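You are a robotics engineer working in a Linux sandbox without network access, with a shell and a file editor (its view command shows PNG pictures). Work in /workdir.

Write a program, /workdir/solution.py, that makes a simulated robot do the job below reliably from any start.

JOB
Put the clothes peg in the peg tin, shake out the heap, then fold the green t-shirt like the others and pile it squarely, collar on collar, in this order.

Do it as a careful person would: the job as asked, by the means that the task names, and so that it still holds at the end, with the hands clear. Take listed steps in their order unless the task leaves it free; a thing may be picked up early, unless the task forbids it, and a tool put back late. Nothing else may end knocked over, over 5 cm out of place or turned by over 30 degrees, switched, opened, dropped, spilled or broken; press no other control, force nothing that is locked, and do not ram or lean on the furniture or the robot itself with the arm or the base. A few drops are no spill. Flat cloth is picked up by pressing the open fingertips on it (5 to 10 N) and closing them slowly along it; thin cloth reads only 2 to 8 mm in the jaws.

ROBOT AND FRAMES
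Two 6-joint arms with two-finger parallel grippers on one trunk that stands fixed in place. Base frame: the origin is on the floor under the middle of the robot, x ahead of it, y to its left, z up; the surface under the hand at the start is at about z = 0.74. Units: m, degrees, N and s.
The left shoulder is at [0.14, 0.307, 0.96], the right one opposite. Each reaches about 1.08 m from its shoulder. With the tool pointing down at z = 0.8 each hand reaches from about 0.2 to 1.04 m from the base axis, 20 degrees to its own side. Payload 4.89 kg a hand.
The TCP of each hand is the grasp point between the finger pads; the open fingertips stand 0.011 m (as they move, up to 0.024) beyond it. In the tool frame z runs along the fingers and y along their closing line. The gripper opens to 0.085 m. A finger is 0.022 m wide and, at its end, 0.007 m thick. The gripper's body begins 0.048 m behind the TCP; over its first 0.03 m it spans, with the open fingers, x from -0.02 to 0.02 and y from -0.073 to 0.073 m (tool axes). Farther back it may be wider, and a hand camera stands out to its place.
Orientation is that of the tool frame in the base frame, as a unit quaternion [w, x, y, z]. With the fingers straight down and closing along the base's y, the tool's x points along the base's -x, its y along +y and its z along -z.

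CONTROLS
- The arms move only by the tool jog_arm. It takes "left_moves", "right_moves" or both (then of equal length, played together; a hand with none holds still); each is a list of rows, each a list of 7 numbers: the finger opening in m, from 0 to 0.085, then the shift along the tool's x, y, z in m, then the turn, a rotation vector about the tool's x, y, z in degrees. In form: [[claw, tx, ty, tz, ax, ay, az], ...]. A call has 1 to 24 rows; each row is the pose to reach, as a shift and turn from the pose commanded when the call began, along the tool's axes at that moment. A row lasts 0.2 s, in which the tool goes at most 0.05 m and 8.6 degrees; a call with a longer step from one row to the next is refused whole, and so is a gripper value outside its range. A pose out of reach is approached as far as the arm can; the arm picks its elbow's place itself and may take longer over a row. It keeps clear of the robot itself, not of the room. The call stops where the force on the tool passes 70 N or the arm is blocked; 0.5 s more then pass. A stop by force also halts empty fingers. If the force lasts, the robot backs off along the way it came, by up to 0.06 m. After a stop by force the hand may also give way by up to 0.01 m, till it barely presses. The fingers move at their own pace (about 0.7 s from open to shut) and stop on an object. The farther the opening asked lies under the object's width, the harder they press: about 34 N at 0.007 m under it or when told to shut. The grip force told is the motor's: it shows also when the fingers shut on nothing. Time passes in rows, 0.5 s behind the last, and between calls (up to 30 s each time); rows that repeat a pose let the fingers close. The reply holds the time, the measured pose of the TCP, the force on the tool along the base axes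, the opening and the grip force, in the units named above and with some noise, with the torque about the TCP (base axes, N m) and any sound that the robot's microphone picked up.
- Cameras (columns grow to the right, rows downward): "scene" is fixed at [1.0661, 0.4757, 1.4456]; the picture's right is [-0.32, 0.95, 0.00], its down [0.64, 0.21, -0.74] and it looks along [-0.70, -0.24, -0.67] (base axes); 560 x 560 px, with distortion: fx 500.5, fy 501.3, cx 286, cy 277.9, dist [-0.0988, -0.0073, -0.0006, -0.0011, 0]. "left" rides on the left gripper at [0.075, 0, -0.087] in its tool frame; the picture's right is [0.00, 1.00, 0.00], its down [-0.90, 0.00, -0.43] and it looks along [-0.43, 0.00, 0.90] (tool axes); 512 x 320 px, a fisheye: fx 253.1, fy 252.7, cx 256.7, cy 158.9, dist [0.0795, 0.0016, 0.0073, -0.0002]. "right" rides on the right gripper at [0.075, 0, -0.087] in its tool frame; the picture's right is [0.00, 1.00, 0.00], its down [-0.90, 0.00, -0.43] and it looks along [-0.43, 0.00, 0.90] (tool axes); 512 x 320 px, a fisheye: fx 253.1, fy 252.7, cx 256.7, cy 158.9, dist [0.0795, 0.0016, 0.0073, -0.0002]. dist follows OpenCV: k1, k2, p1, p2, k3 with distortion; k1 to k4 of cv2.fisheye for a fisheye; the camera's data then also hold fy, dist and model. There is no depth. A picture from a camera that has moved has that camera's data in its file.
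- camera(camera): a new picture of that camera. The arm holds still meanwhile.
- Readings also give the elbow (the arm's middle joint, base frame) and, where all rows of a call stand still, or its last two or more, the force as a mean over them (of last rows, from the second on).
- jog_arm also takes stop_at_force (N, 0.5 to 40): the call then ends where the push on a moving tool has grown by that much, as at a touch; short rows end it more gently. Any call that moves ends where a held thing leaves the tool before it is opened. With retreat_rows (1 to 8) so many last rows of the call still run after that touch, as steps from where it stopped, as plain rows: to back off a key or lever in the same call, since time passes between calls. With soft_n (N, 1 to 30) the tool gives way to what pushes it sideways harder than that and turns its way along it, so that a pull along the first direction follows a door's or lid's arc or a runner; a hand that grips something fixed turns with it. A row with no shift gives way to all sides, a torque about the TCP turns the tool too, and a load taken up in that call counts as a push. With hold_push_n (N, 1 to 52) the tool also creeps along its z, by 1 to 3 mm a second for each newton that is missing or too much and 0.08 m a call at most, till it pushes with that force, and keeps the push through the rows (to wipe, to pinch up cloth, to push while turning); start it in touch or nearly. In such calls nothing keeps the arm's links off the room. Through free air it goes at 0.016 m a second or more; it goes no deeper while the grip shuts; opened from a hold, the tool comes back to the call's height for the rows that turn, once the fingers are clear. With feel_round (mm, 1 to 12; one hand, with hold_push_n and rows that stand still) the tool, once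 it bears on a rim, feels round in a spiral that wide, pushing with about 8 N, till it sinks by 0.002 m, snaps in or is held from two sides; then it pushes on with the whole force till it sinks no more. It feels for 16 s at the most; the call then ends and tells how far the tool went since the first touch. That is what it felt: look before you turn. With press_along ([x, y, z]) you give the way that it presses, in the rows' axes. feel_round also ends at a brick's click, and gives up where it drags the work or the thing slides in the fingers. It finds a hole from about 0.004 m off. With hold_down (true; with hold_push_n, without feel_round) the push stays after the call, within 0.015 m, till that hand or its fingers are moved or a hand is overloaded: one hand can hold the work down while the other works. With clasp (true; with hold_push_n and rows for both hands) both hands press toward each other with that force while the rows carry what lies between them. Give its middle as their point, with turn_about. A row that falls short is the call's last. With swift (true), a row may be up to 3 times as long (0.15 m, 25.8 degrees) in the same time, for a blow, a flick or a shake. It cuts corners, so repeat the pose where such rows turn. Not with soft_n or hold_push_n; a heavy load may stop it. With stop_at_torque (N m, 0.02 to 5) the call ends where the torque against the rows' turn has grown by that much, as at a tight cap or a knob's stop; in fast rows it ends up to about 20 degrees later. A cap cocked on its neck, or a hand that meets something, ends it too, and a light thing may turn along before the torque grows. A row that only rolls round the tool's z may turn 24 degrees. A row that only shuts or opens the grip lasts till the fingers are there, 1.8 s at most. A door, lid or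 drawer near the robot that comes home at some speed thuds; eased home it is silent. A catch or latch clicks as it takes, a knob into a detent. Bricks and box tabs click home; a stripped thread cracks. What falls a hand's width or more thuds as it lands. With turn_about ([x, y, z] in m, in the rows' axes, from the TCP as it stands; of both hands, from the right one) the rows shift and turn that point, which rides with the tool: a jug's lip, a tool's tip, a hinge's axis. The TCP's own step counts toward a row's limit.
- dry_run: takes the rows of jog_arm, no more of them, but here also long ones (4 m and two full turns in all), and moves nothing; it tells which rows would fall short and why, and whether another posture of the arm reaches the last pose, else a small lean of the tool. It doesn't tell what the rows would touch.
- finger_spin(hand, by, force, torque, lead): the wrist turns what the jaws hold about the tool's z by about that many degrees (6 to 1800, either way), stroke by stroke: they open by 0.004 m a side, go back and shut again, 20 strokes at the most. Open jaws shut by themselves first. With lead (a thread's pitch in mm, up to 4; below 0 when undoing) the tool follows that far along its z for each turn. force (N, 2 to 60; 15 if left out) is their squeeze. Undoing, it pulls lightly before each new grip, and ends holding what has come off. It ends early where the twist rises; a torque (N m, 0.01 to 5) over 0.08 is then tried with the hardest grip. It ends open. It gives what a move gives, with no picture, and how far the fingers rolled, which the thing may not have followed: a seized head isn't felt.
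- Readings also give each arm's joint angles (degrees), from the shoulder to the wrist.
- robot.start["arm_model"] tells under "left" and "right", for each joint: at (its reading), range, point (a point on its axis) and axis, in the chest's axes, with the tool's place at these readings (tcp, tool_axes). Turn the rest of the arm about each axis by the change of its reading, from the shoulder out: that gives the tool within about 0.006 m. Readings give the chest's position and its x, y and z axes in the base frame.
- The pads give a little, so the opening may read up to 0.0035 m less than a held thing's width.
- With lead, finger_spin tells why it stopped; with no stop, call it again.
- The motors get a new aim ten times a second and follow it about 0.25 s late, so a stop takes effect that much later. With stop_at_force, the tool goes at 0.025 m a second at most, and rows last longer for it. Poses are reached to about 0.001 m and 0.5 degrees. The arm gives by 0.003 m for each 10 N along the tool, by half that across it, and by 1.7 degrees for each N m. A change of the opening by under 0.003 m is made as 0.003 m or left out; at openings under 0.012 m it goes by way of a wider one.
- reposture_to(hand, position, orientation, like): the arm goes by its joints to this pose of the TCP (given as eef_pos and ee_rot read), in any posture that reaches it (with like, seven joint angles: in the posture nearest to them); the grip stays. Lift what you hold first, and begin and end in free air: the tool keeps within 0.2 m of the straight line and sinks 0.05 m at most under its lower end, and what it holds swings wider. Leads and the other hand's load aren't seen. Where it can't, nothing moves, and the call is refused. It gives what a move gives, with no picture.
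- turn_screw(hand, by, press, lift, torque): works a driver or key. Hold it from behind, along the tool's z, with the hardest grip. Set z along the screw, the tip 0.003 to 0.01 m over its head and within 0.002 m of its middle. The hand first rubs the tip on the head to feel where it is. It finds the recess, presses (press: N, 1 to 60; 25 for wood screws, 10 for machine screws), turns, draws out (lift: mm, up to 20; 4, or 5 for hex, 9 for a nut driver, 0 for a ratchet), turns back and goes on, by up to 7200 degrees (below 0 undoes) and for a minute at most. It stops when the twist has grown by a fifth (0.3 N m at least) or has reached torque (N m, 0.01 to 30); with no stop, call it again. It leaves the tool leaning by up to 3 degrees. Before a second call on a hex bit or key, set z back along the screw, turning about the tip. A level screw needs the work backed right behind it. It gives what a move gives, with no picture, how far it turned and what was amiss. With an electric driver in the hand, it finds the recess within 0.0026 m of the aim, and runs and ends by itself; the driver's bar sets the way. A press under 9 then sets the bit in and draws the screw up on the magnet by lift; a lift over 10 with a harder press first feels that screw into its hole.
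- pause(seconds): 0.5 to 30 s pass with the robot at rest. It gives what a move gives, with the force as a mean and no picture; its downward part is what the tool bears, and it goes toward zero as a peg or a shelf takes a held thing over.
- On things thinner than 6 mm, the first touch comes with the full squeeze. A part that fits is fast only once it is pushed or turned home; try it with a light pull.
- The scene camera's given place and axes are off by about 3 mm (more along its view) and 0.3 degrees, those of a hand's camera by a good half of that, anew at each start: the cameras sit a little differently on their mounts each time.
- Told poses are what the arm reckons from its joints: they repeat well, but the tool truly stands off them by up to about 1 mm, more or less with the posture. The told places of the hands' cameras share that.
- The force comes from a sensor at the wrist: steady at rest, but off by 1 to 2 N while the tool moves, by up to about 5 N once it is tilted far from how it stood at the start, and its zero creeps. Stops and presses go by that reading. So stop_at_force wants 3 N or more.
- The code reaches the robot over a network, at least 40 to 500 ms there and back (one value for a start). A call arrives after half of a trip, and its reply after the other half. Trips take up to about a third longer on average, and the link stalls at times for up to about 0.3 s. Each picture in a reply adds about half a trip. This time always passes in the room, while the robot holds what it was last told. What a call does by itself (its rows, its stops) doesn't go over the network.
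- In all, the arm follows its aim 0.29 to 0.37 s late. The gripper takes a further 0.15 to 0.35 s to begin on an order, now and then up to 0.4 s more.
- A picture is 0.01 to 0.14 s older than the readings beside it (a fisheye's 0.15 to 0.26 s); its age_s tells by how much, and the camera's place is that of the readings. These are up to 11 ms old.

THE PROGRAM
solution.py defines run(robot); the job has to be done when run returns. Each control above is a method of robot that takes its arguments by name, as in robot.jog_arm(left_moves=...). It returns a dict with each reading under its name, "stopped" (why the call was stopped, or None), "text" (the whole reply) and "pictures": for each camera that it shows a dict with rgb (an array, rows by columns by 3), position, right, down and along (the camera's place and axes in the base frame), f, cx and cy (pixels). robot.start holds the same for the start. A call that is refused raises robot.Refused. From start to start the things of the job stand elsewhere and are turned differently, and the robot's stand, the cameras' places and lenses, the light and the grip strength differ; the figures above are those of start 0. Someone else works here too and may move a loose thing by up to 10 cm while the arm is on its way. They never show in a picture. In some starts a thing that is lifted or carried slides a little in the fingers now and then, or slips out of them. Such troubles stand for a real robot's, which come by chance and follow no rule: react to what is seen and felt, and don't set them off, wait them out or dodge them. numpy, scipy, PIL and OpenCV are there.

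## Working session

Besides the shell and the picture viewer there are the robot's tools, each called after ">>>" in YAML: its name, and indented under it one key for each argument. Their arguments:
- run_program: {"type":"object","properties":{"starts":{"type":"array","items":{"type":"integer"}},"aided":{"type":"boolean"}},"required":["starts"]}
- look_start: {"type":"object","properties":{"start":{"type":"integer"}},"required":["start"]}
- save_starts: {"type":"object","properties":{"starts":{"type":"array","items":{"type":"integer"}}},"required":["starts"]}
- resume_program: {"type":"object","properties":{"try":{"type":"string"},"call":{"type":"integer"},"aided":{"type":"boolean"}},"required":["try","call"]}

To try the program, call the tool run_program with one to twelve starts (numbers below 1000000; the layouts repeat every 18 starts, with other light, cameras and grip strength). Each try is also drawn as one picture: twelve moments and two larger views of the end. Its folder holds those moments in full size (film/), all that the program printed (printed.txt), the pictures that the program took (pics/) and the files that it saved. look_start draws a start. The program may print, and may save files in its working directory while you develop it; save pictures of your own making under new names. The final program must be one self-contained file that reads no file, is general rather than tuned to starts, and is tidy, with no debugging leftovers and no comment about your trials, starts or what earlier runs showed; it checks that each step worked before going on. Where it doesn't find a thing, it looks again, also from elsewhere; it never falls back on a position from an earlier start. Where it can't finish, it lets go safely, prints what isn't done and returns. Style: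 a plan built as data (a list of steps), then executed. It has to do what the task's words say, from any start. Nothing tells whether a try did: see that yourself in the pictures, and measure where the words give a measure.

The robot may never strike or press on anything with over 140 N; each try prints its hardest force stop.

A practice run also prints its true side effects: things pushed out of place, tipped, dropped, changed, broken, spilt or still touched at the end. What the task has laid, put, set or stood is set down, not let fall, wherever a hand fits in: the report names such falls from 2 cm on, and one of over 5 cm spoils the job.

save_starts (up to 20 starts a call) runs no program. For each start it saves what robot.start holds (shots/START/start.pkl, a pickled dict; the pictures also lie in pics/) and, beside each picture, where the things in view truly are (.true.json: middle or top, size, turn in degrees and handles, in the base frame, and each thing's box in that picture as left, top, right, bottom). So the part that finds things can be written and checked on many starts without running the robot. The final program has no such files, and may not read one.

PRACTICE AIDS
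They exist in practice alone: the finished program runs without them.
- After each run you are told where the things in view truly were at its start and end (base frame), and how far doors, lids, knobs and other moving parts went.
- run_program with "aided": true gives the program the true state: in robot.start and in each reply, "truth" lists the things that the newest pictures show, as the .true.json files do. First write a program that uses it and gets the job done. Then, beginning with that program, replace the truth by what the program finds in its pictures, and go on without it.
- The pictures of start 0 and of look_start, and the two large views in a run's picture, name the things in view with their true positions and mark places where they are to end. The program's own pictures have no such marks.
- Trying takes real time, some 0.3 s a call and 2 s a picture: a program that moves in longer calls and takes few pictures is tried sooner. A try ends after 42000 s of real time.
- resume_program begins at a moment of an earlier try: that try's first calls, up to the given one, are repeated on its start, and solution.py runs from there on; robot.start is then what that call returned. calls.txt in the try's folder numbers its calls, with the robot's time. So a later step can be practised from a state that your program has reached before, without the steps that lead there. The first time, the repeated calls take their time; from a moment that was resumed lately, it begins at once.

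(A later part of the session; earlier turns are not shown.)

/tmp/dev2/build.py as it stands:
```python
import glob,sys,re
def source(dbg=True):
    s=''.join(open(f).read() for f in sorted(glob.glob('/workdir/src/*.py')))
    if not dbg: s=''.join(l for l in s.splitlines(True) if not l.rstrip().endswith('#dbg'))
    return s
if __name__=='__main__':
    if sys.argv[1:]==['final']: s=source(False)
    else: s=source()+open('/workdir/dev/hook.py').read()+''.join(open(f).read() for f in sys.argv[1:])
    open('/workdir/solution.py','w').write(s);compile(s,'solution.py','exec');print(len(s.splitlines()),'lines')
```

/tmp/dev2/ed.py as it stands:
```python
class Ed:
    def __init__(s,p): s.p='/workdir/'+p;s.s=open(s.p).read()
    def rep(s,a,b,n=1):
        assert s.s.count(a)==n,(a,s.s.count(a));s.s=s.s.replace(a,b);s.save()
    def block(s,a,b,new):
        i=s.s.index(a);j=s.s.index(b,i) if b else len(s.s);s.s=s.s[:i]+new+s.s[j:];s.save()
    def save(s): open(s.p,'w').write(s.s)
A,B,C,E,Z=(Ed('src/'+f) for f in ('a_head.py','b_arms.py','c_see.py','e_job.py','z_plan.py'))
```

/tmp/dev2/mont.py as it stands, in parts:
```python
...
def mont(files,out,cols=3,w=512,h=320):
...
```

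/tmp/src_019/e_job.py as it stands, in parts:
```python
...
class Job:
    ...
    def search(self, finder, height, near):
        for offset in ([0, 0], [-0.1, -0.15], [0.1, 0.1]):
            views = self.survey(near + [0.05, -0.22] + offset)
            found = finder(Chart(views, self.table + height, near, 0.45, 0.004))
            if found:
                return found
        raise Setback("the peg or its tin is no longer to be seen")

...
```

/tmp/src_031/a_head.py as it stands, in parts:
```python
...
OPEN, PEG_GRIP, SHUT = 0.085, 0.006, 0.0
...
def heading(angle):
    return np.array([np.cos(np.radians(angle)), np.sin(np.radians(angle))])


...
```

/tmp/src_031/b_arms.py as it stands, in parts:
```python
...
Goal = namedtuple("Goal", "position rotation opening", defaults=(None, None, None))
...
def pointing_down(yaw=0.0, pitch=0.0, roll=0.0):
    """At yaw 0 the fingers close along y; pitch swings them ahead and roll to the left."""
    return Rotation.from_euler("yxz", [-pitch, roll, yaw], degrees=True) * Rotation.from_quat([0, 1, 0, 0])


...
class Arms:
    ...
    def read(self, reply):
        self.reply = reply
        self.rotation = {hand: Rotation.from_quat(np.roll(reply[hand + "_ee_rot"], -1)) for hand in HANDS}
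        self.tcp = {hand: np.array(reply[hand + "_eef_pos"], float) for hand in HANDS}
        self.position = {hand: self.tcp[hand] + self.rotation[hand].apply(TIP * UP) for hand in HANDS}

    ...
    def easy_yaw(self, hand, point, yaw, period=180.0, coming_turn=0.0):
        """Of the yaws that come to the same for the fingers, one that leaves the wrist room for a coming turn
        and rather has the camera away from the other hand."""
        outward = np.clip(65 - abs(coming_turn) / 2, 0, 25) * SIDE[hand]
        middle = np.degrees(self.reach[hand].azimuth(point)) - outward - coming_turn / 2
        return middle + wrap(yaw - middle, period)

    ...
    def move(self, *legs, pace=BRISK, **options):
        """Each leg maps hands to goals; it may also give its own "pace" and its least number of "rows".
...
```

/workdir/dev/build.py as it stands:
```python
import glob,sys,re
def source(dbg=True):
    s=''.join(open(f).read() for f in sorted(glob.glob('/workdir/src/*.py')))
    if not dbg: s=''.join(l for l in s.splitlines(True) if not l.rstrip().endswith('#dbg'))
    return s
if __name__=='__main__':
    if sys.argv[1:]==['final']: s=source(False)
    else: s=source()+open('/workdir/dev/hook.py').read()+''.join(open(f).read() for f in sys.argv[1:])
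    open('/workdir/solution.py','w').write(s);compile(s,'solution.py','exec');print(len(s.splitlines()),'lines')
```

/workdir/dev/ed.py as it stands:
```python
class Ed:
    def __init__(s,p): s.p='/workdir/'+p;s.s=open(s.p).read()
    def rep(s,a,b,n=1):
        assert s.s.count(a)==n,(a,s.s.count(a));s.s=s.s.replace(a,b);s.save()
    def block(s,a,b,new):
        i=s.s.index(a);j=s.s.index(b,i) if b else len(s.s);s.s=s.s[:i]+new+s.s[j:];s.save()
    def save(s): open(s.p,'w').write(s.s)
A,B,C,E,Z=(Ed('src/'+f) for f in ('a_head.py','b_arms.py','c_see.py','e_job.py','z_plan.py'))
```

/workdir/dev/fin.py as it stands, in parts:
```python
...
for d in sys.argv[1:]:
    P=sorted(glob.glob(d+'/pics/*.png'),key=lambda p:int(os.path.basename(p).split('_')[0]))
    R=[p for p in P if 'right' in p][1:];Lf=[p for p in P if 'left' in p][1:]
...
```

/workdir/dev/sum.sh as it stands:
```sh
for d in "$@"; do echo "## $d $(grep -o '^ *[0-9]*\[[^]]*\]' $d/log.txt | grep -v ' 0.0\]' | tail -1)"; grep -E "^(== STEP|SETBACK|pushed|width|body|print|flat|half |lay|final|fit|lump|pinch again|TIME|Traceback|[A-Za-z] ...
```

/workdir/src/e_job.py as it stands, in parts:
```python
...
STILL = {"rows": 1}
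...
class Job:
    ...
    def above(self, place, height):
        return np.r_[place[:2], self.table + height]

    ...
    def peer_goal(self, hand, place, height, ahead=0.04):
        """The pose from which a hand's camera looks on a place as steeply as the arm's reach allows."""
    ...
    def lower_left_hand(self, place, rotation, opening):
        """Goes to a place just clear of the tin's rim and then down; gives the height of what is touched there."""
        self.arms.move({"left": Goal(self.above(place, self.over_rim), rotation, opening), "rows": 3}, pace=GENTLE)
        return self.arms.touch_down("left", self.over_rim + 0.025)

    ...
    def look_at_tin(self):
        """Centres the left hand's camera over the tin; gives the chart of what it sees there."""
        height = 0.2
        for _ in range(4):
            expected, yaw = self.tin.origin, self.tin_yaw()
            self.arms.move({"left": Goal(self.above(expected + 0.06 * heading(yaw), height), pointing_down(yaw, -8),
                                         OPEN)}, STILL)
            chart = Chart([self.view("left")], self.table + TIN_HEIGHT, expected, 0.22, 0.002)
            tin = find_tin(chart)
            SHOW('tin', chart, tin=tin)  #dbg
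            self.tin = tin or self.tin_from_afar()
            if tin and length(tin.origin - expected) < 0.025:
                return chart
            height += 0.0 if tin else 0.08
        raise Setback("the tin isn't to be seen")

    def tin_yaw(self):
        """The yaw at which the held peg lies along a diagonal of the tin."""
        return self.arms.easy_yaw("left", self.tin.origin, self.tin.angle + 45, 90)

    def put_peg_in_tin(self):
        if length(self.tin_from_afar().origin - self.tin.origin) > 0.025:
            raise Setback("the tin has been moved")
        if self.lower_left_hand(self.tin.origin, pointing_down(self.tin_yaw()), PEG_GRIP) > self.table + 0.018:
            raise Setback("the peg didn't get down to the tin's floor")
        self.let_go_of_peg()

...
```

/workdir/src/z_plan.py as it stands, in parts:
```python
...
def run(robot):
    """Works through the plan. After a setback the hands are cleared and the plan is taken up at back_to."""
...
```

View /workdir/dev/v.png

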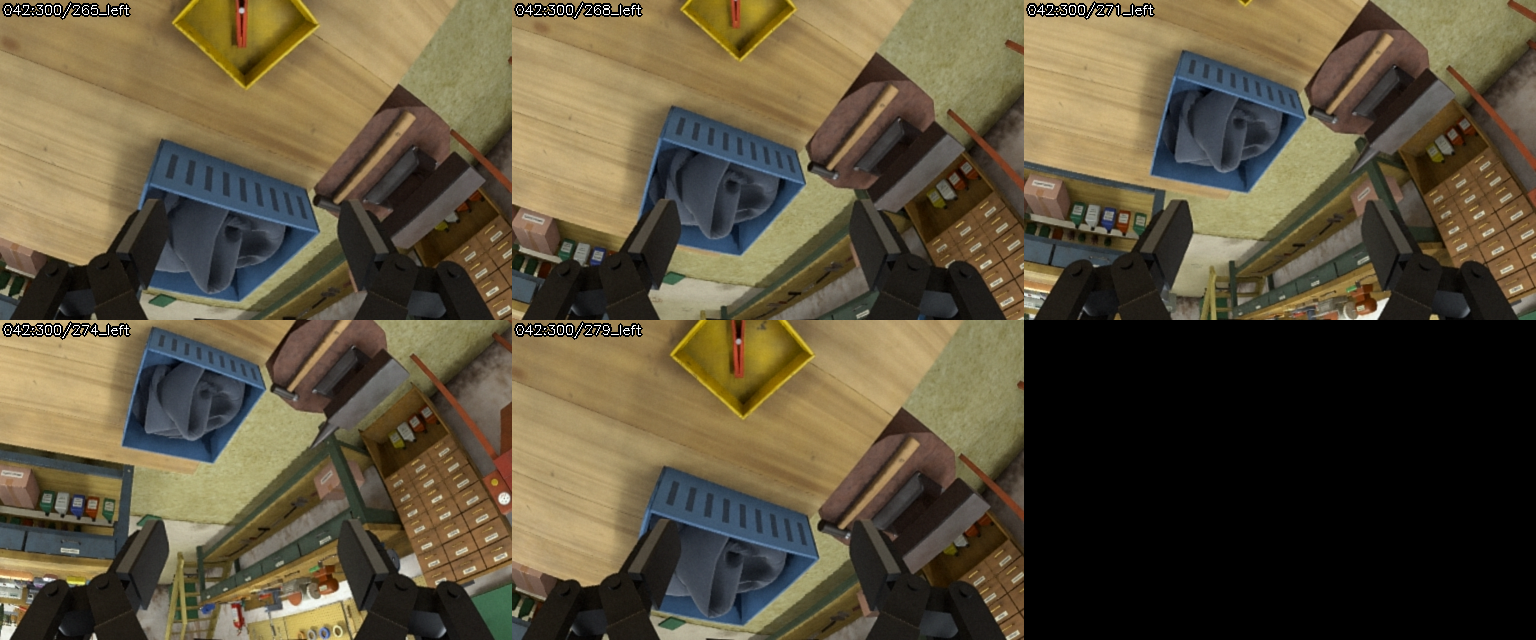

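```bash
cd /workdir/dev && python3 - <<'EOF'
from ed import *
E.rep('''            expected, yaw = self.tin.origin, self.tin_yaw()
            self.arms.move({"left": Goal(self.above(expected + 0.06 * heading(yaw), height), pointing_down(yaw, -8),
                                         OPEN)}, STILL)
''','''            expected = self.tin.origin
            self.arms.move({"left": self.peer_goal("left", expected, height, 0.05)}, STILL)
''')
E.rep('''    def tin_yaw(self):
        """The yaw at which the held peg lies along a diagonal of the tin."""
        return self.arms.easy_yaw("left", self.tin.origin, self.tin.angle + 45, 90)

    def put_peg_in_tin(self):
''','''    def put_peg_in_tin(self):
        """Sets the peg down on the tin's floor, along a diagonal."""
''')
E.rep('''        if self.lower_left_hand(self.tin.origin, pointing_down(self.tin_yaw()), PEG_GRIP) > self.table + 0.018:
''','''        yaw = self.arms.easy_yaw("left", self.tin.origin, self.tin.angle + 45, 90)
        if self.lower_left_hand(self.tin.origin, pointing_down(yaw), PEG_GRIP) > self.table + 0.018:
''')
EOF
cd /workdir; grep -n tin_yaw src/*.py dev/*.py; python3 dev/build.py dev/first.py; cat dev/first.py
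```

```text
dev/pegdrop.py:11:    job.arms.move({"left": Goal(job.above(job.tin.origin + part * way, OVER_RIM), pointing_down(job.tin_yaw() + part * (y0 - job.tin_yaw())))}, pace=GENTLE)
1606 lines

del PLAN[3:]
_L['limit'] = 1500
MOST_SETBACKS = 3
def _end(job):
    o = job.see_shirt(0.3, 0.04)
    SHOW('heap', o.chart, mask=o.mask, lines=[job.bench.base([[0, -0.6], [0, 0.6]])])
    DBG('BENCH', job.bench.angle, job.bench.local(job.pile_corners())[:, 0].min(), job.table, job.pile_top - job.table, job.pile.length, job.pile.width, o.area)
PLAN.append(Step('harness', _end, _end))
```

>>> run_program:
  starts: [300,306,73,139,9,11]
  aided: true

```text
start 300: the program ran to its end; ended at 58 s after 37 calls; force stops 0; side effects: none; picture: runs/043_start300/film.png
truly, at the start (base frame, m): clothes peg middle [0.759, 0.41, 0.756], turned 0.0 degrees; peg tin top [0.928, 0.453, 0.754], turned -141.0 degrees; green work t-shirt middle [0.771, 0.093, 0.804], its own corners (two of the hem, then the upper outer ends) [[0.717, 0.166, 0.751], [0.742, 0.13, 0.751], [0.684, 0.095, 0.767], [0.688, 0.112, 0.751]], the middle of its top edge [0.782, 0.076, 0.846], 10% lying open; folded blue t-shirt middle [0.478, -0.26, 0.779], turned 151.0 degrees; folded red t-shirt middle [0.473, -0.265, 0.759], turned 149.0 degrees
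truly, at the end (base frame, m): clothes peg middle [0.922, 0.451, 0.76], turned -5.0 degrees; peg tin top [0.928, 0.453, 0.754], turned -141.0 degrees; green work t-shirt middle [0.771, 0.093, 0.804], its own corners (two of the hem, then the upper outer ends) [[0.717, 0.166, 0.751], [0.742, 0.13, 0.751], [0.684, 0.095, 0.767], [0.688, 0.112, 0.751]], the middle of its top edge [0.782, 0.076, 0.846], 10% lying open
Done: the peg is in its tin and the green t-shirt lies folded on the pile.

start 306: the program ran to its end; ended at 45 s after 31 calls; force stops 0; side effects: none; picture: runs/043_start306/film.png
truly, at the start (base frame, m): clothes peg middle [0.515, 0.351, 0.752], turned -100.0 degrees; peg tin top [0.633, 0.462, 0.75], turned -83.0 degrees; green work t-shirt middle [0.624, 0.057, 0.8], its own corners (two of the hem, then the upper outer ends) [[0.548, 0.106, 0.748], [0.584, 0.081, 0.747], [0.543, 0.027, 0.764], [0.54, 0.044, 0.747]], the middle of its top edge [0.641, 0.046, 0.842], 10% lying open; peg tin middle [0.633, 0.462, 0.766], turned -83.0 degrees
truly, at the end (base frame, m): clothes peg middle [0.634, 0.46, 0.756], turned -41.0 degrees; peg tin top [0.633, 0.462, 0.75], turned -83.0 degrees; green work t-shirt middle [0.624, 0.057, 0.8], its own corners (two of the hem, then the upper outer ends) [[0.548, 0.106, 0.748], [0.584, 0.081, 0.747], [0.543, 0.027, 0.764], [0.54, 0.044, 0.747]], the middle of its top edge [0.641, 0.046, 0.842], 10% lying open
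Done: the peg is in its tin and the green t-shirt lies folded on the pile.

start 73: the program ran to its end; ended at 61 s after 33 calls; force stops 0; side effects: none; picture: runs/043_start73/film.png
truly, at the start (base frame, m): clothes peg middle [0.272, 0.318, 0.753], turned 88.0 degrees; peg tin top [0.358, 0.418, 0.751], turned -93.0 degrees; green work t-shirt middle [0.487, 0.105, 0.801], its own corners (two of the hem, then the upper outer ends) [[0.574, 0.079, 0.748], [0.532, 0.092, 0.748], [0.557, 0.156, 0.764], [0.565, 0.14, 0.748]], the middle of its top edge [0.468, 0.111, 0.843], 10% lying open; peg tin middle [0.358, 0.418, 0.767], turned -93.0 degrees; grey work shorts middle [0.682, 0.609, 0.786], its own corners (two of the hem, then the upper outer ends) [[0.648, 0.552, 0.753], [0.752, 0.523, 0.753], [0.734, 0.711, 0.753], [0.615, 0.63, 0.753]], the middle of its top edge [0.59, 0.69, 0.753], 20% lying open; small laundry basket middle [0.684, 0.61, 0.792], turned -85.0 degrees
truly, at the end (base frame, m): clothes peg middle [0.357, 0.415, 0.757], turned -141.0 degrees; peg tin top [0.358, 0.417, 0.751], turned -93.0 degrees; green work t-shirt middle [0.487, 0.105, 0.801], its own corners (two of the hem, then the upper outer ends) [[0.574, 0.079, 0.748], [0.532, 0.092, 0.748], [0.557, 0.156, 0.764], [0.565, 0.14, 0.748]], the middle of its top edge [0.468, 0.111, 0.843], 10% lying open
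Done: the peg is in its tin and the green t-shirt lies folded on the pile.

start 139: the program ran to its end; ended at 53 s after 33 calls; force stops 0; side effects: none; picture: runs/043_start139/film.png
truly, at the start (base frame, m): clothes peg middle [0.296, 0.265, 0.755], turned 101.0 degrees; peg tin top [0.347, 0.428, 0.753], turned -115.0 degrees; green work t-shirt middle [0.497, 0.089, 0.789], its own corners (two of the hem, then the upper outer ends) [[0.388, 0.068, 0.751], [0.504, 0.118, 0.75], [0.419, -0.023, 0.752], [0.409, 0.144, 0.75]], the middle of its top edge [0.617, 0.073, 0.752], 12% lying open; peg tin middle [0.347, 0.428, 0.769], turned -115.0 degrees; grey work shorts middle [0.687, 0.593, 0.788], its own corners (two of the hem, then the upper outer ends) [[0.654, 0.534, 0.755], [0.76, 0.51, 0.755], [0.735, 0.697, 0.755], [0.619, 0.611, 0.755]], the middle of its top edge [0.591, 0.669, 0.755], 20% lying open; small laundry basket middle [0.689, 0.593, 0.794], turned -82.0 degrees
truly, at the end (base frame, m): clothes peg middle [0.343, 0.425, 0.759], turned -160.0 degrees; peg tin top [0.347, 0.428, 0.753], turned -115.0 degrees; green work t-shirt middle [0.497, 0.089, 0.789], its own corners (two of the hem, then the upper outer ends) [[0.388, 0.068, 0.751], [0.504, 0.118, 0.75], [0.419, -0.023, 0.752], [0.409, 0.144, 0.75]], the middle of its top edge [0.617, 0.073, 0.752], 12% lying open
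Done: the peg is in its tin and the green t-shirt lies folded on the pile.

start 9: the program ran to its end; ended at 69 s after 47 calls; force stops 0; side effects: none; picture: runs/043_start9/film.png
truly, at the start (base frame, m): clothes peg middle [0.35, 0.38, 0.746], turned 14.0 degrees; peg tin top [0.33, 0.531, 0.744], turned -71.0 degrees; green work t-shirt middle [0.5, 0.137, 0.78], its own corners (two of the hem, then the upper outer ends) [[0.61, 0.149, 0.742], [0.49, 0.109, 0.741], [0.587, 0.242, 0.743], [0.582, 0.075, 0.741]], the middle of its top edge [0.381, 0.163, 0.743], 12% lying open; peg tin middle [0.33, 0.531, 0.76], turned -71.0 degrees; folded blue t-shirt middle [0.458, -0.333, 0.769], turned -178.0 degrees
truly, at the end (base frame, m): clothes peg middle [0.33, 0.529, 0.75], turned 66.0 degrees; peg tin top [0.33, 0.531, 0.744], turned -71.0 degrees; green work t-shirt middle [0.5, 0.137, 0.78], its own corners (two of the hem, then the upper outer ends) [[0.61, 0.149, 0.742], [0.49, 0.109, 0.741], [0.587, 0.242, 0.743], [0.582, 0.075, 0.741]], the middle of its top edge [0.381, 0.163, 0.743], 12% lying open
Setback in 'put the peg in the tin': the peg isn't between the fingers
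Done: the peg is in its tin and the green t-shirt lies folded on the pile.

start 11: the program ran to its end; ended at 69 s after 47 calls; force stops 0; side effects: none; picture: runs/043_start11/film.png
truly, at the start (base frame, m): clothes peg middle [0.316, 0.269, 0.739], turned 157.0 degrees; peg tin top [0.408, 0.458, 0.737], turned 140.0 degrees; green work t-shirt middle [0.507, 0.115, 0.773], its own corners (two of the hem, then the upper outer ends) [[0.398, 0.095, 0.735], [0.515, 0.144, 0.734], [0.428, 0.004, 0.736], [0.42, 0.171, 0.734]], the middle of its top edge [0.627, 0.098, 0.736], 12% lying open; grey work shorts middle [0.701, 0.617, 0.773], its own corners (two of the hem, then the upper outer ends) [[0.668, 0.559, 0.74], [0.774, 0.533, 0.739], [0.75, 0.721, 0.74], [0.633, 0.636, 0.739]], the middle of its top edge [0.606, 0.695, 0.739], 20% lying open; peg tin middle [0.408, 0.458, 0.753], turned 140.0 degrees; small laundry basket middle [0.703, 0.618, 0.778], turned -83.0 degrees
truly, at the end (base frame, m): clothes peg middle [0.412, 0.458, 0.743], turned -174.0 degrees; peg tin top [0.408, 0.458, 0.737], turned 140.0 degrees; green work t-shirt middle [0.507, 0.115, 0.773], its own corners (two of the hem, then the upper outer ends) [[0.398, 0.095, 0.735], [0.515, 0.144, 0.734], [0.428, 0.004, 0.736], [0.42, 0.171, 0.734]], the middle of its top edge [0.627, 0.098, 0.736], 12% lying open
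Setback in 'put the peg in the tin': the peg isn't between the fingers
Done: the peg is in its tin and the green t-shirt lies folded on the pile.
```

```bash
cd /workdir && for d in runs/043_*; do echo $d; grep -B1 "show s.*_tin\|red in tin" $d/log.txt | grep "tin score\|red in\|show" | tr '\n' ' ' | cut -c1-500; echo; done
python3 - <<'EOF'
import glob,re,subprocess
out=[]
for d in sorted(glob.glob('/workdir/runs/043_start*')):
    L=open(d+'/log.txt').read().split('\n')
    P=[f for f in sorted(glob.glob(d+'/pics/*.png')) if '/000_' not in f]
    P=P[len(P)-sum(' pic ' in l for l in L):];F=[];last=None
    for l in L:
        if ' pic ' in l: F.append(P[len(F)])
        if re.search(r'show s\d+_tin',l): last=F[-1]
    out.append(last)
subprocess.run(['python3','dev/mont.py','3','512','320']+[o.replace('/workdir/','') for o in out])
EOF
```

```text
runs/043_start11
tin score 0.8821    show s04_tin Frame([0.41, 0.458],50.000) tin score 0.9725    show s07_tin Frame([0.41, 0.458],50.000) tin score 0.9217    show s11_tin Frame([0.408, 0.456],50.000) red in tin 14.96 [0.067 0.014] [0.026 0.022] 

runs/043_start139
tin score 0.7562    show s04_tin Frame([0.344, 0.426],65.000) tin score 0.7155    show s07_tin Frame([0.344, 0.426],65.000) red in tin 15.88 [0.068 0.015] [0.023 0.029] 

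runs/043_start300
tin score 0.7075    show s04_tin Frame([0.93, 0.45],40.000) tin score 0.7036    show s07_tin Frame([0.93, 0.448],40.000) red in tin 15.68 [0.067 0.015] [0.035 0.015] 

runs/043_start306
tin score 0.8681    show s04_tin Frame([0.634, 0.46],5.000) tin score 0.8745    show s07_tin Frame([0.632, 0.462],5.000) red in tin 12.08 [0.065 0.012] [0.022 0.029] 

runs/043_start73
tin score 0.7193    show s04_tin Frame([0.358, 0.416],85.000) tin score 0.8519    show s07_tin Frame([0.358, 0.416],85.000) red in tin 15.04 [0.068 0.013] [0.024 0.029] 

runs/043_start9
tin score 0.8491    show s04_tin Frame([0.33, 0.528],20.000) tin score 0.8656    show s07_tin Frame([0.33, 0.528],20.000) tin score 0.8289    show s11_tin Frame([0.33, 0.53],20.000) red in tin 14.12 [0.067 0.014] [0.023 0.027] 
```

View /workdir/dev/v.png

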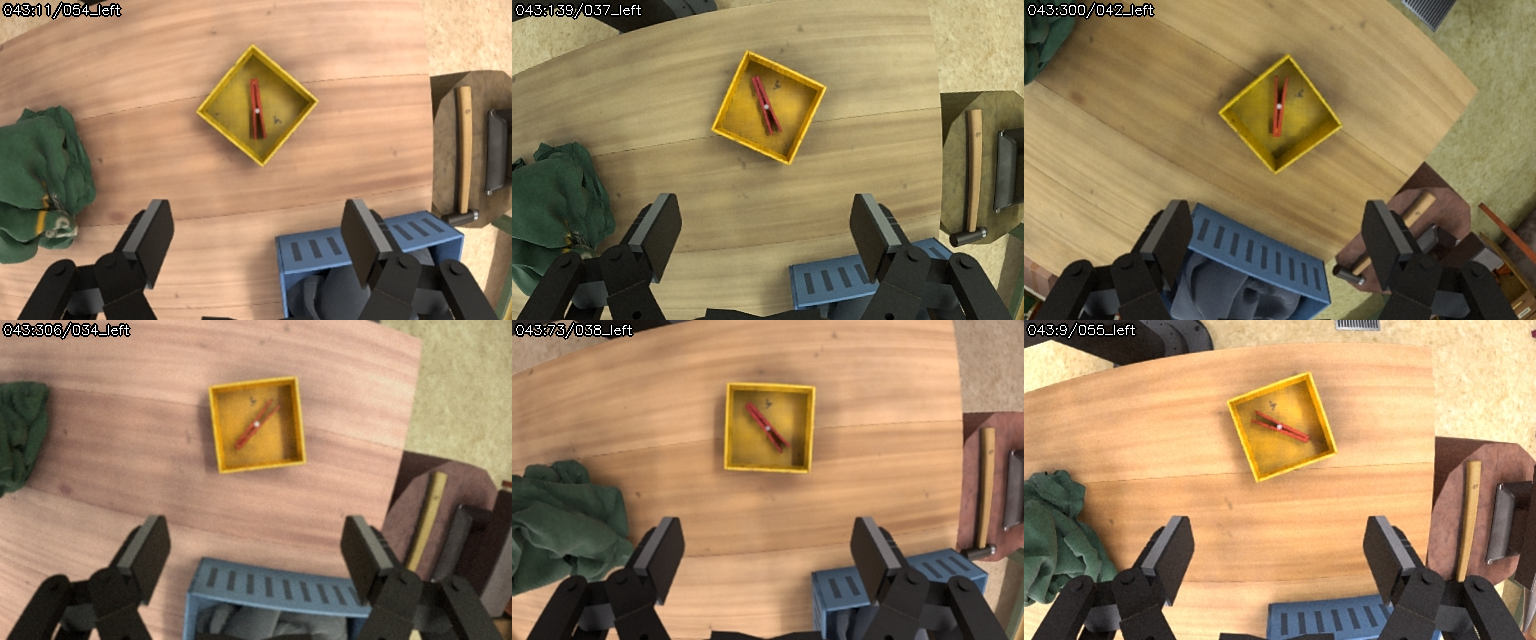

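```bash
cd /workdir && python3 dev/build.py && D=0 P=1 python3 dev/fake.py 0 3 | uniq | cut -c1-100; python3 dev/build.py final; awk 'length>120' solution.py; grep -n "DBG\|SHOW\|_L\[\|RESUME\|STEP(\|truth\|open(" solution.py; python3 -m pyflakes solution.py 2>/dev/null; cp solution.py /tmp/final_044.py; rm -rf /tmp/src_044; cp -r src /tmp/src_044
```

```text
1597 lines
Done: the peg is in its tin and the green t-shirt lies folded on the pile.
# 0
 92[   7|199.4] REACH right row 5 [0.99 0.07 0.78] 0.824 90 -120 REACH right row 6 [0.99 0.07 0.8 ] 
115[   7|244.0] REACH right row 4 [ 0.35 -0.43  0.83] 0.195 90 -114
Done: the peg is in its tin and the green t-shirt lies folded on the pile.
# 3
 92[   6|196.0] REACH right row 5 [ 1.03 -0.02  0.78] 0.825 90 -113 REACH right row 6 [ 1.03 -0.02  
1486 lines
```

>>> run_program:
  starts: [222,223,224,225,226,227,228,229,230,231,232,233]

```text
start 222: the program ran to its end; ended at 661 s after 250 calls; force stops 0; side effects: none; picture: runs/044_start222/film.png
truly, at the start (base frame, m): clothes peg middle [0.409, 0.261, 0.748], turned 61.0 degrees; peg tin top [0.459, 0.405, 0.746], turned -74.0 degrees; green work t-shirt middle [0.524, 0.016, 0.797], its own corners (two of the hem, then the upper outer ends) [[0.442, 0.056, 0.744], [0.481, 0.036, 0.744], [0.447, -0.023, 0.76], [0.442, -0.006, 0.743]], the middle of its top edge [0.542, 0.007, 0.838], 10% lying open; peg tin middle [0.459, 0.405, 0.762], turned -74.0 degrees; grey work shorts middle [0.812, 0.473, 0.782], its own corners (two of the hem, then the upper outer ends) [[0.768, 0.422, 0.749], [0.867, 0.376, 0.749], [0.88, 0.565, 0.749], [0.749, 0.504, 0.749]], the middle of its top edge [0.733, 0.567, 0.748], 20% lying open; small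 laundry basket middle [0.814, 0.473, 0.787], turned -94.0 degrees
truly, at the end (base frame, m): clothes peg middle [0.46, 0.403, 0.752], turned 149.0 degrees; peg tin top [0.459, 0.405, 0.746], turned -74.0 degrees; green work t-shirt middle [0.426, -0.444, 0.793], its own corners (two of the hem, then the upper outer ends) [[0.446, -0.601, 0.783], [0.386, -0.578, 0.787], [0.496, -0.479, 0.791], [0.37, -0.497, 0.782]], the middle of its top edge [0.402, -0.624, 0.783], 28% lying open; peg tin middle [0.459, 0.405, 0.762], turned -74.0 degrees; grey work shorts middle [0.812, 0.473, 0.782], its own corners (two of the hem, then the upper outer ends) [[0.768, 0.422, 0.749], [0.867, 0.376, 0.749], [0.88, 0.565, 0.749], [0.749, 0.504, 0.749]], the middle of its top edge [0.733, 0.567, 0.748], 20% lying open; small laundry basket middle [0.814, 0.473, 0.787], turned -94.0 degrees; folded blue t-shirt middle [0.43, -0.46, 0.771], turned 176.0 degrees; folded red t-shirt middle [0.425, -0.468, 0.751], turned 175.0 degrees
Setback in 'get it squarely on the pile': the robot would be in its own way
Done: the peg is in its tin and the green t-shirt lies folded on the pile.

start 223: the program ran to its end; ended at 938 s after 357 calls; force stops 0; side effects: none; picture: runs/044_start223/film.png
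truly, at the start (base frame, m): clothes peg middle [0.345, 0.351, 0.753], turned -172.0 degrees; peg tin top [0.427, 0.528, 0.751], turned -61.0 degrees; green work t-shirt middle [0.499, 0.147, 0.788], its own corners (two of the hem, then the upper outer ends) [[0.388, 0.147, 0.75], [0.511, 0.174, 0.749], [0.401, 0.052, 0.751], [0.423, 0.218, 0.749]], the middle of its top edge [0.614, 0.108, 0.75], 12% lying open; peg tin middle [0.427, 0.528, 0.767], turned -61.0 degrees
truly, at the end (base frame, m): clothes peg middle [0.424, 0.526, 0.757], turned 166.0 degrees; peg tin top [0.427, 0.528, 0.751], turned -61.0 degrees; green work t-shirt middle [0.406, -0.291, 0.8], its own corners (two of the hem, then the upper outer ends) [[0.419, -0.417, 0.788], [0.345, -0.416, 0.797], [0.452, -0.347, 0.801], [0.343, -0.326, 0.788]], the middle of its top edge [0.407, -0.473, 0.788], 28% lying open; peg tin middle [0.427, 0.528, 0.767], turned -61.0 degrees; grey work shorts middle [0.78, 0.605, 0.787], its own corners (two of the hem, then the upper outer ends) [[0.737, 0.554, 0.754], [0.837, 0.51, 0.754], [0.847, 0.699, 0.754], [0.717, 0.636, 0.754]], the middle of its top edge [0.701, 0.699, 0.754], 20% lying open; small laundry basket middle [0.782, 0.606, 0.792], turned -93.0 degrees; folded blue t-shirt middle [0.408, -0.311, 0.777], turned 177.0 degrees; folded red t-shirt middle [0.403, -0.319, 0.757], turned 175.0 degrees
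Setback in 'take it by its hem': the hands don't find the hem
Setback in 'get it squarely on the pile': the shirt doesn't lie neatly on the pile
Done: the peg is in its tin and the green t-shirt lies folded on the pile.

start 224: the program ran to its end; ended at 1563 s after 647 calls; force stops 0; side effects: none; picture: runs/044_start224/film.png
truly, at the start (base frame, m): clothes peg middle [0.527, 0.295, 0.742], turned 35.0 degrees; peg tin top [0.601, 0.399, 0.74], turned -134.0 degrees; green work t-shirt middle [0.61, 0.006, 0.776], its own corners (two of the hem, then the upper outer ends) [[0.501, 0.026, 0.739], [0.628, 0.03, 0.738], [0.497, -0.07, 0.739], [0.549, 0.089, 0.737]], the middle of its top edge [0.716, -0.054, 0.739], 12% lying open; peg tin middle [0.601, 0.399, 0.756], turned -134.0 degrees; folded blue t-shirt middle [0.462, -0.43, 0.766], turned 163.0 degrees; folded red t-shirt middle [0.452, -0.436, 0.745], turned 162.0 degrees
truly, at the end (base frame, m): clothes peg middle [0.603, 0.399, 0.746], turned 1.0 degrees; peg tin top [0.601, 0.399, 0.74], turned -134.0 degrees; green work t-shirt middle [0.469, -0.407, 0.791], its own corners (two of the hem, then the upper outer ends) [[0.399, -0.487, 0.781], [0.41, -0.522, 0.777], [0.518, -0.464, 0.799], [0.379, -0.458, 0.776]], the middle of its top edge [0.416, -0.582, 0.777], 26% lying open; peg tin middle [0.601, 0.399, 0.756], turned -134.0 degrees; grey work shorts middle [0.972, 0.404, 0.776], its own corners (two of the hem, then the upper outer ends) [[0.92, 0.361, 0.743], [1.01, 0.3, 0.743], [1.055, 0.483, 0.743], [0.916, 0.446, 0.743]], the middle of its top edge [0.911, 0.511, 0.743], 20% lying open; small laundry basket middle [0.974, 0.404, 0.781], turned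 -104.0 degrees; folded blue t-shirt middle [0.462, -0.43, 0.766], turned 163.0 degrees; folded red t-shirt middle [0.452, -0.436, 0.745], turned 162.0 degrees
Setback in 'put the peg in the tin': the peg isn't between the fingers
Setback in 'take it by its hem': the hands don't find the hem
Setback in 'shake it out and spread it': the shirt doesn't come to lie open
Setback in 'fold its sides under': the first fold isn't right
Setback in 'get it squarely on the pile': the shirt doesn't lie neatly on the pile
Done: the peg is in its tin and the green t-shirt lies folded on the pile.

start 225: the program ran to its end; ended at 336 s after 142 calls; force stops 0; side effects: none; picture: runs/044_start225/film.png
truly, at the start (base frame, m): clothes peg middle [0.35, 0.38, 0.751], turned 14.0 degrees; peg tin top [0.33, 0.531, 0.749], turned -71.0 degrees; green work t-shirt middle [0.5, 0.137, 0.785], its own corners (two of the hem, then the upper outer ends) [[0.61, 0.149, 0.748], [0.49, 0.109, 0.746], [0.587, 0.242, 0.748], [0.582, 0.075, 0.746]], the middle of its top edge [0.381, 0.163, 0.748], 12% lying open; peg tin middle [0.33, 0.531, 0.765], turned -71.0 degrees; grey work shorts middle [0.714, 0.635, 0.785], its own corners (two of the hem, then the upper outer ends) [[0.677, 0.579, 0.752], [0.78, 0.546, 0.752], [0.77, 0.735, 0.752], [0.648, 0.659, 0.752]], the middle of its top edge [0.625, 0.719, 0.751], 20% lying open
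truly, at the end (base frame, m): clothes peg middle [0.328, 0.527, 0.755], turned 66.0 degrees; peg tin top [0.33, 0.531, 0.749], turned -71.0 degrees; green work t-shirt middle [0.455, -0.319, 0.797], its own corners (two of the hem, then the upper outer ends) [[0.439, -0.452, 0.788], [0.415, -0.463, 0.794], [0.521, -0.354, 0.794], [0.412, -0.355, 0.785]], the middle of its top edge [0.457, -0.502, 0.786], 28% lying open; peg tin middle [0.33, 0.531, 0.765], turned -71.0 degrees; grey work shorts middle [0.714, 0.635, 0.785], its own corners (two of the hem, then the upper outer ends) [[0.677, 0.579, 0.752], [0.78, 0.546, 0.752], [0.77, 0.735, 0.752], [0.648, 0.659, 0.752]], the middle of its top edge [0.625, 0.719, 0.751], 20% lying open; small laundry basket middle [0.716, 0.635, 0.79], turned -87.0 degrees; folded blue t-shirt middle [0.458, -0.333, 0.774], turned -178.0 degrees; folded red t-shirt middle [0.452, -0.342, 0.754], turned -180.0 degrees
Done: the peg is in its tin and the green t-shirt lies folded on the pile.

start 226: the program ran to its end; ended at 371 s after 159 calls; force stops 0; side effects: none; picture: runs/044_start226/film.png
truly, at the start (base frame, m): clothes peg middle [0.361, 0.359, 0.742], turned -107.0 degrees; peg tin top [0.457, 0.487, 0.74], turned -87.0 degrees; green work t-shirt middle [0.499, 0.164, 0.777], its own corners (two of the hem, then the upper outer ends) [[0.388, 0.158, 0.739], [0.51, 0.191, 0.738], [0.406, 0.064, 0.74], [0.421, 0.231, 0.738]], the middle of its top edge [0.616, 0.13, 0.739], 12% lying open; peg tin middle [0.457, 0.487, 0.756], turned -87.0 degrees
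truly, at the end (base frame, m): clothes peg middle [0.46, 0.49, 0.746], turned -134.0 degrees; peg tin top [0.457, 0.487, 0.74], turned -87.0 degrees; green work t-shirt middle [0.449, -0.302, 0.787], its own corners (two of the hem, then the upper outer ends) [[0.47, -0.448, 0.777], [0.424, -0.46, 0.779], [0.525, -0.351, 0.785], [0.409, -0.339, 0.777]], the middle of its top edge [0.44, -0.477, 0.778], 27% lying open; peg tin middle [0.457, 0.487, 0.756], turned -87.0 degrees; grey work shorts middle [0.759, 0.635, 0.776], its own corners (two of the hem, then the upper outer ends) [[0.718, 0.581, 0.743], [0.82, 0.542, 0.743], [0.821, 0.731, 0.743], [0.694, 0.663, 0.743]], the middle of its top edge [0.675, 0.725, 0.743], 20% lying open; small laundry basket middle [0.761, 0.635, 0.781], turned -90.0 degrees; folded blue t-shirt middle [0.441, -0.325, 0.766], turned -179.0 degrees; folded red t-shirt middle [0.438, -0.332, 0.746], turned 180.0 degrees
Done: the peg is in its tin and the green t-shirt lies folded on the pile.

start 227: the program ran to its end; ended at 309 s after 137 calls; force stops 0; side effects: none; picture: runs/044_start227/film.png
truly, at the start (base frame, m): clothes peg middle [0.316, 0.268, 0.737], turned 157.0 degrees; peg tin top [0.408, 0.458, 0.735], turned 140.0 degrees; green work t-shirt middle [0.507, 0.115, 0.771], its own corners (two of the hem, then the upper outer ends) [[0.398, 0.095, 0.733], [0.515, 0.144, 0.732], [0.428, 0.004, 0.734], [0.42, 0.171, 0.732]], the middle of its top edge [0.627, 0.097, 0.734], 12% lying open; peg tin middle [0.408, 0.458, 0.751], turned 140.0 degrees; grey work shorts middle [0.701, 0.617, 0.771], its own corners (two of the hem, then the upper outer ends) [[0.668, 0.558, 0.738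], [0.774, 0.533, 0.737], [0.75, 0.72, 0.738], [0.634, 0.636, 0.737]], the middle of its top edge [0.606, 0.694, 0.737], 20% lying open; small laundry basket middle [0.703, 0.617, 0.776], turned -83.0 degrees
truly, at the end (base frame, m): clothes peg middle [0.413, 0.461, 0.741], turned -175.0 degrees; peg tin top [0.408, 0.458, 0.735], turned 140.0 degrees; green work t-shirt middle [0.521, -0.353, 0.782], its own corners (two of the hem, then the upper outer ends) [[0.537, -0.505, 0.771], [0.478, -0.506, 0.772], [0.59, -0.383, 0.783], [0.477, -0.391, 0.778]], the middle of its top edge [0.539, -0.525, 0.773], 28% lying open; peg tin middle [0.408, 0.458, 0.751], turned 140.0 degrees; grey work shorts middle [0.701, 0.617, 0.771], its own corners (two of the hem, then the upper outer ends) [[0.668, 0.558, 0.738], [0.774, 0.533, 0.737], [0.75, 0.72, 0.738], [0.634, 0.636, 0.737]], the middle of its top edge [0.606, 0.694, 0.737], 20% lying open; small laundry basket middle [0.703, 0.617, 0.776], turned -83.0 degrees; folded blue t-shirt middle [0.521, -0.368, 0.76], turned -172.0 degrees; folded red t-shirt middle [0.518, -0.377, 0.74], turned -174.0 degrees
Done: the peg is in its tin and the green t-shirt lies folded on the pile.

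start 228: the program ran to its end; ended at 628 s after 237 calls; force stops 0; side effects: none; picture: runs/044_start228/film.png
truly, at the start (base frame, m): clothes peg middle [0.319, 0.279, 0.746], turned 45.0 degrees; peg tin top [0.408, 0.429, 0.744], turned -96.0 degrees; green work t-shirt middle [0.552, 0.063, 0.795], its own corners (two of the hem, then the upper outer ends) [[0.462, 0.077, 0.742], [0.505, 0.069, 0.742], [0.489, 0.003, 0.758], [0.48, 0.018, 0.742]], the middle of its top edge [0.571, 0.06, 0.837], 10% lying open; peg tin middle [0.408, 0.429, 0.76], turned -96.0 degrees; grey work shorts middle [0.695, 0.583, 0.78], its own corners (two of the hem, then the upper outer ends) [[0.668, 0.522, 0.747], [0.776, 0.507, 0.747], [0.734, 0.691, 0.747], [0.626, 0.595, 0.747]], the middle of its top edge [0.593, 0.651, 0.747], 20% lying open; small laundry basket middle [0.697, 0.584, 0.785], turned -77.0 degrees
truly, at the end (base frame, m): clothes peg middle [0.411, 0.429, 0.75], turned 41.0 degrees; peg tin top [0.408, 0.429, 0.744], turned -96.0 degrees; green work t-shirt middle [0.59, -0.378, 0.792], its own corners (two of the hem, then the upper outer ends) [[0.667, -0.516, 0.782], [0.603, -0.508, 0.788], [0.672, -0.417, 0.789], [0.54, -0.434, 0.781]], the middle of its top edge [0.638, -0.551, 0.781], 28% lying open; peg tin middle [0.408, 0.429, 0.76], turned -96.0 degrees; grey work shorts middle [0.695, 0.583, 0.78], its own corners (two of the hem, then the upper outer ends) [[0.668, 0.522, 0.747], [0.776, 0.507, 0.747], [0.734, 0.691, 0.747], [0.626, 0.595, 0.747]], the middle of its top edge [0.593, 0.651, 0.747], 20% lying open; small laundry basket middle [0.697, 0.584, 0.785], turned -77.0 degrees; folded blue t-shirt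 middle [0.594, -0.393, 0.77], turned -164.0 degrees; folded red t-shirt middle [0.595, -0.4, 0.75], turned -166.0 degrees
Setback in 'get it squarely on the pile': the shirt doesn't lie neatly on the pile
Done: the peg is in its tin and the green t-shirt lies folded on the pile.

start 229: the program ran to its end; ended at 345 s after 146 calls; force stops 0; side effects: none; picture: runs/044_start229/film.png
truly, at the start (base frame, m): clothes peg middle [0.309, 0.166, 0.749], turned 101.0 degrees; peg tin top [0.36, 0.329, 0.747], turned -115.0 degrees; green work t-shirt middle [0.51, -0.01, 0.783], its own corners (two of the hem, then the upper outer ends) [[0.401, -0.031, 0.745], [0.517, 0.019, 0.744], [0.432, -0.122, 0.746], [0.423, 0.045, 0.744]], the middle of its top edge [0.631, -0.026, 0.746], 12% lying open; grey work shorts middle [0.7, 0.494, 0.782], its own corners (two of the hem, then the upper outer ends) [[0.668, 0.435, 0.749], [0.774, 0.41, 0.749], [0.748, 0.598, 0.749], [0.632, 0.512, 0.749]], the middle of its top edge [0.604, 0.57, 0.749], 20% lying open; small laundry basket middle [0.702, 0.494, 0.788], turned -82.0 degrees; peg tin middle [0.36, 0.329, 0.763], turned -115.0 degrees
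truly, at the end (base frame, m): clothes peg middle [0.36, 0.332, 0.753], turned -160.0 degrees; peg tin top [0.36, 0.329, 0.747], turned -115.0 degrees; green work t-shirt middle [0.524, -0.478, 0.795], its own corners (two of the hem, then the upper outer ends) [[0.577, -0.631, 0.783], [0.545, -0.624, 0.784], [0.605, -0.502, 0.795], [0.474, -0.523, 0.783]], the middle of its top edge [0.561, -0.66, 0.786], 27% lying open; peg tin middle [0.36, 0.329, 0.763], turned -115.0 degrees; grey work shorts middle [0.7, 0.494, 0.782], its own corners (two of the hem, then the upper outer ends) [[0.668, 0.435, 0.749], [0.774, 0.41, 0.749], [0.748, 0.598, 0.749], [0.632, 0.512, 0.749]], the middle of its top edge [0.604, 0.57, 0.749], 20% lying open; small laundry basket middle [0.702, 0.494, 0.788], turned -82.0 degrees; folded blue t-shirt middle [0.526, -0.491, 0.772], turned -167.0 degrees; folded red t-shirt middle [0.528, -0.497, 0.752], turned -169.0 degrees
Done: the peg is in its tin and the green t-shirt lies folded on the pile.

start 230: the program ran to its end; ended at 449 s after 197 calls; force stops 0; side effects: none; picture: runs/044_start230/film.png
truly, at the start (base frame, m): clothes peg middle [0.33, -0.065, 0.744], turned -134.0 degrees; peg tin top [0.316, 0.079, 0.742], turned -84.0 degrees; green work t-shirt middle [0.507, -0.274, 0.792], its own corners (two of the hem, then the upper outer ends) [[0.419, -0.251, 0.74], [0.461, -0.263, 0.739], [0.438, -0.327, 0.756], [0.43, -0.312, 0.739]], the middle of its top edge [0.526, -0.279, 0.834], 10% lying open; grey work shorts middle [0.702, 0.229, 0.778], its own corners (two of the hem, then the upper outer ends) [[0.669, 0.171, 0.744], [0.774, 0.145, 0.744], [0.751, 0.332, 0.744], [0.634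, 0.248, 0.744]], the middle of its top edge [0.607, 0.307, 0.744], 20% lying open; small laundry basket middle [0.704, 0.229, 0.783], turned -83.0 degrees; peg tin middle [0.316, 0.079, 0.758], turned -84.0 degrees; folded blue t-shirt middle [0.508, -0.761, 0.767], turned -171.0 degrees
truly, at the end (base frame, m): clothes peg middle [0.321, 0.076, 0.748], turned -39.0 degrees; peg tin top [0.316, 0.079, 0.742], turned -84.0 degrees; green work t-shirt middle [0.51, -0.733, 0.789], its own corners (two of the hem, then the upper outer ends) [[0.577, -0.885, 0.779], [0.508, -0.866, 0.779], [0.57, -0.748, 0.792], [0.467, -0.8, 0.778]], the middle of its top edge [0.528, -0.911, 0.779], 28% lying open; peg tin middle [0.316, 0.079, 0.758], turned -84.0 degrees; grey work shorts middle [0.702, 0.229, 0.778], its own corners (two of the hem, then the upper outer ends) [[0.669, 0.171, 0.744], [0.774, 0.145, 0.744], [0.751, 0.332, 0.744], [0.634, 0.248, 0.744]], the middle of its top edge [0.607, 0.307, 0.744], 20% lying open; small laundry basket middle [0.704, 0.229, 0.783], turned -83.0 degrees; folded blue t-shirt middle [0.514, -0.747, 0.767], turned -170.0 degrees; folded red t-shirt middle [0.511, -0.751, 0.747], turned -172.0 degrees
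Done: the peg is in its tin and the green t-shirt lies folded on the pile.

start 231: the program ran to its end; ended at 521 s after 183 calls; force stops 0; side effects: none; picture: runs/044_start231/film.png
truly, at the start (base frame, m): clothes peg middle [0.316, 0.115, 0.749], turned 170.0 degrees; peg tin top [0.324, 0.307, 0.747], turned -88.0 degrees; green work t-shirt middle [0.503, -0.083, 0.783], its own corners (two of the hem, then the upper outer ends) [[0.613, -0.065, 0.745], [0.495, -0.111, 0.744], [0.584, 0.027, 0.746], [0.589, -0.14, 0.744]], the middle of its top edge [0.383, -0.063, 0.746], 12% lying open; grey work shorts middle [0.691, 0.426, 0.782], its own corners (two of the hem, then the upper outer ends) [[0.657, 0.368, 0.749], [0.762, 0.341, 0.749], [0.742, 0.529, 0.749], [0.624, 0.446, 0.749]], the middle of its top edge [0.597, 0.505, 0.749], 20% lying open; small laundry basket middle [0.693, 0.427, 0.788], turned -84.0 degrees; peg tin middle [0.324, 0.307, 0.763], turned -88.0 degrees
truly, at the end (base frame, m): clothes peg middle [0.323, 0.308, 0.753], turned 141.0 degrees; peg tin top [0.324, 0.307, 0.747], turned -88.0 degrees; green work t-shirt middle [0.478, -0.525, 0.793], its own corners (two of the hem, then the upper outer ends) [[0.511, -0.673, 0.783], [0.463, -0.671, 0.783], [0.547, -0.568, 0.791], [0.432, -0.568, 0.783]], the middle of its top edge [0.503, -0.703, 0.784], 28% lying open; peg tin middle [0.324, 0.307, 0.763], turned -88.0 degrees; grey work shorts middle [0.691, 0.426, 0.782], its own corners (two of the hem, then the upper outer ends) [[0.657, 0.368, 0.749], [0.762, 0.341, 0.749], [0.742, 0.529, 0.749], [0.624, 0.446, 0.749]], the middle of its top edge [0.597, 0.505, 0.749], 20% lying open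; small laundry basket middle [0.693, 0.427, 0.788], turned -84.0 degrees; folded blue t-shirt middle [0.481, -0.543, 0.772], turned -172.0 degrees; folded red t-shirt middle [0.479, -0.55, 0.752], turned -174.0 degrees
Done: the peg is in its tin and the green t-shirt lies folded on the pile.

start 232: the program ran to its end; ended at 589 s after 246 calls; force stops 0; side effects: none; picture: runs/044_start232/film.png
truly, at the start (base frame, m): clothes peg middle [0.374, 0.257, 0.751], turned -161.0 degrees; peg tin top [0.446, 0.433, 0.749], turned -101.0 degrees; green work t-shirt middle [0.548, 0.047, 0.785], its own corners (two of the hem, then the upper outer ends) [[0.437, 0.041, 0.747], [0.559, 0.075, 0.746], [0.456, -0.054, 0.748], [0.469, 0.114, 0.746]], the middle of its top edge [0.665, 0.015, 0.748], 12% lying open; peg tin middle [0.446, 0.433, 0.765], turned -101.0 degrees; grey work shorts middle [0.803, 0.521, 0.785], its own corners (two of the hem, then the upper outer ends) [[0.764, 0.467, 0.752], [0.865, 0.429, 0.751], [0.865, 0.618, 0.752], [0.739, 0.548, 0.751]], the middle of its top edge [0.719, 0.61, 0.751], 20% lying open
truly, at the end (base frame, m): clothes peg middle [0.448, 0.43, 0.755], turned -146.0 degrees; peg tin top [0.446, 0.433, 0.749], turned -101.0 degrees; green work t-shirt middle [0.504, -0.395, 0.796], its own corners (two of the hem, then the upper outer ends) [[0.548, -0.529, 0.786], [0.504, -0.525, 0.788], [0.574, -0.466, 0.798], [0.463, -0.431, 0.785]], the middle of its top edge [0.543, -0.578, 0.786], 29% lying open; peg tin middle [0.446, 0.433, 0.765], turned -101.0 degrees; grey work shorts middle [0.803, 0.521, 0.785], its own corners (two of the hem, then the upper outer ends) [[0.764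, 0.467, 0.752], [0.865, 0.429, 0.751], [0.865, 0.618, 0.752], [0.739, 0.548, 0.751]], the middle of its top edge [0.719, 0.61, 0.751], 20% lying open; small laundry basket middle [0.805, 0.521, 0.79], turned -90.0 degrees; folded blue t-shirt middle [0.505, -0.414, 0.774], turned -172.0 degrees; folded red t-shirt middle [0.509, -0.421, 0.754], turned -173.0 degrees
Setback in 'get it squarely on the pile': the shirt doesn't lie neatly on the pile
Done: the peg is in its tin and the green t-shirt lies folded on the pile.

start 233: the program ran to its end; ended at 308 s after 146 calls; force stops 0; side effects: none; picture: runs/044_start233/film.png
truly, at the start (base frame, m): clothes peg middle [0.41, 0.261, 0.75], turned 149.0 degrees; peg tin top [0.451, 0.46, 0.748], turned -100.0 degrees; green work t-shirt middle [0.604, 0.069, 0.798], its own corners (two of the hem, then the upper outer ends) [[0.689, 0.037, 0.745], [0.648, 0.053, 0.745], [0.676, 0.115, 0.761], [0.683, 0.099, 0.745]], the middle of its top edge [0.585, 0.076, 0.84], 10% lying open; peg tin middle [0.451, 0.46, 0.764], turned -100.0 degrees
truly, at the end (base frame, m): clothes peg middle [0.452, 0.462, 0.754], turned -145.0 degrees; peg tin top [0.451, 0.46, 0.748], turned -100.0 degrees; green work t-shirt middle [0.551, -0.362, 0.795], its own corners (two of the hem, then the upper outer ends) [[0.586, -0.507, 0.784], [0.546, -0.5, 0.784], [0.625, -0.409, 0.792], [0.496, -0.41, 0.784]], the middle of its top edge [0.572, -0.541, 0.785], 27% lying open; peg tin middle [0.451, 0.46, 0.764], turned -100.0 degrees; grey work shorts middle [0.832, 0.559, 0.783], its own corners (two of the hem, then the upper outer ends) [[0.793, 0.504, 0.75], [0.896, 0.468, 0.75], [0.891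, 0.657, 0.75], [0.767, 0.584, 0.75]], the middle of its top edge [0.745, 0.646, 0.75], 20% lying open; small laundry basket middle [0.834, 0.559, 0.789], turned -88.0 degrees; folded blue t-shirt middle [0.552, -0.38, 0.773], turned -174.0 degrees; folded red t-shirt middle [0.552, -0.387, 0.753], turned -175.0 degrees
Setback in 'take it by its hem': a move was cut short: stopped in row 18 (left hand): the held thing left the tool; the commanded pose is now the measured one
Done: the peg is in its tin and the green t-shirt lies folded on the pile.
```

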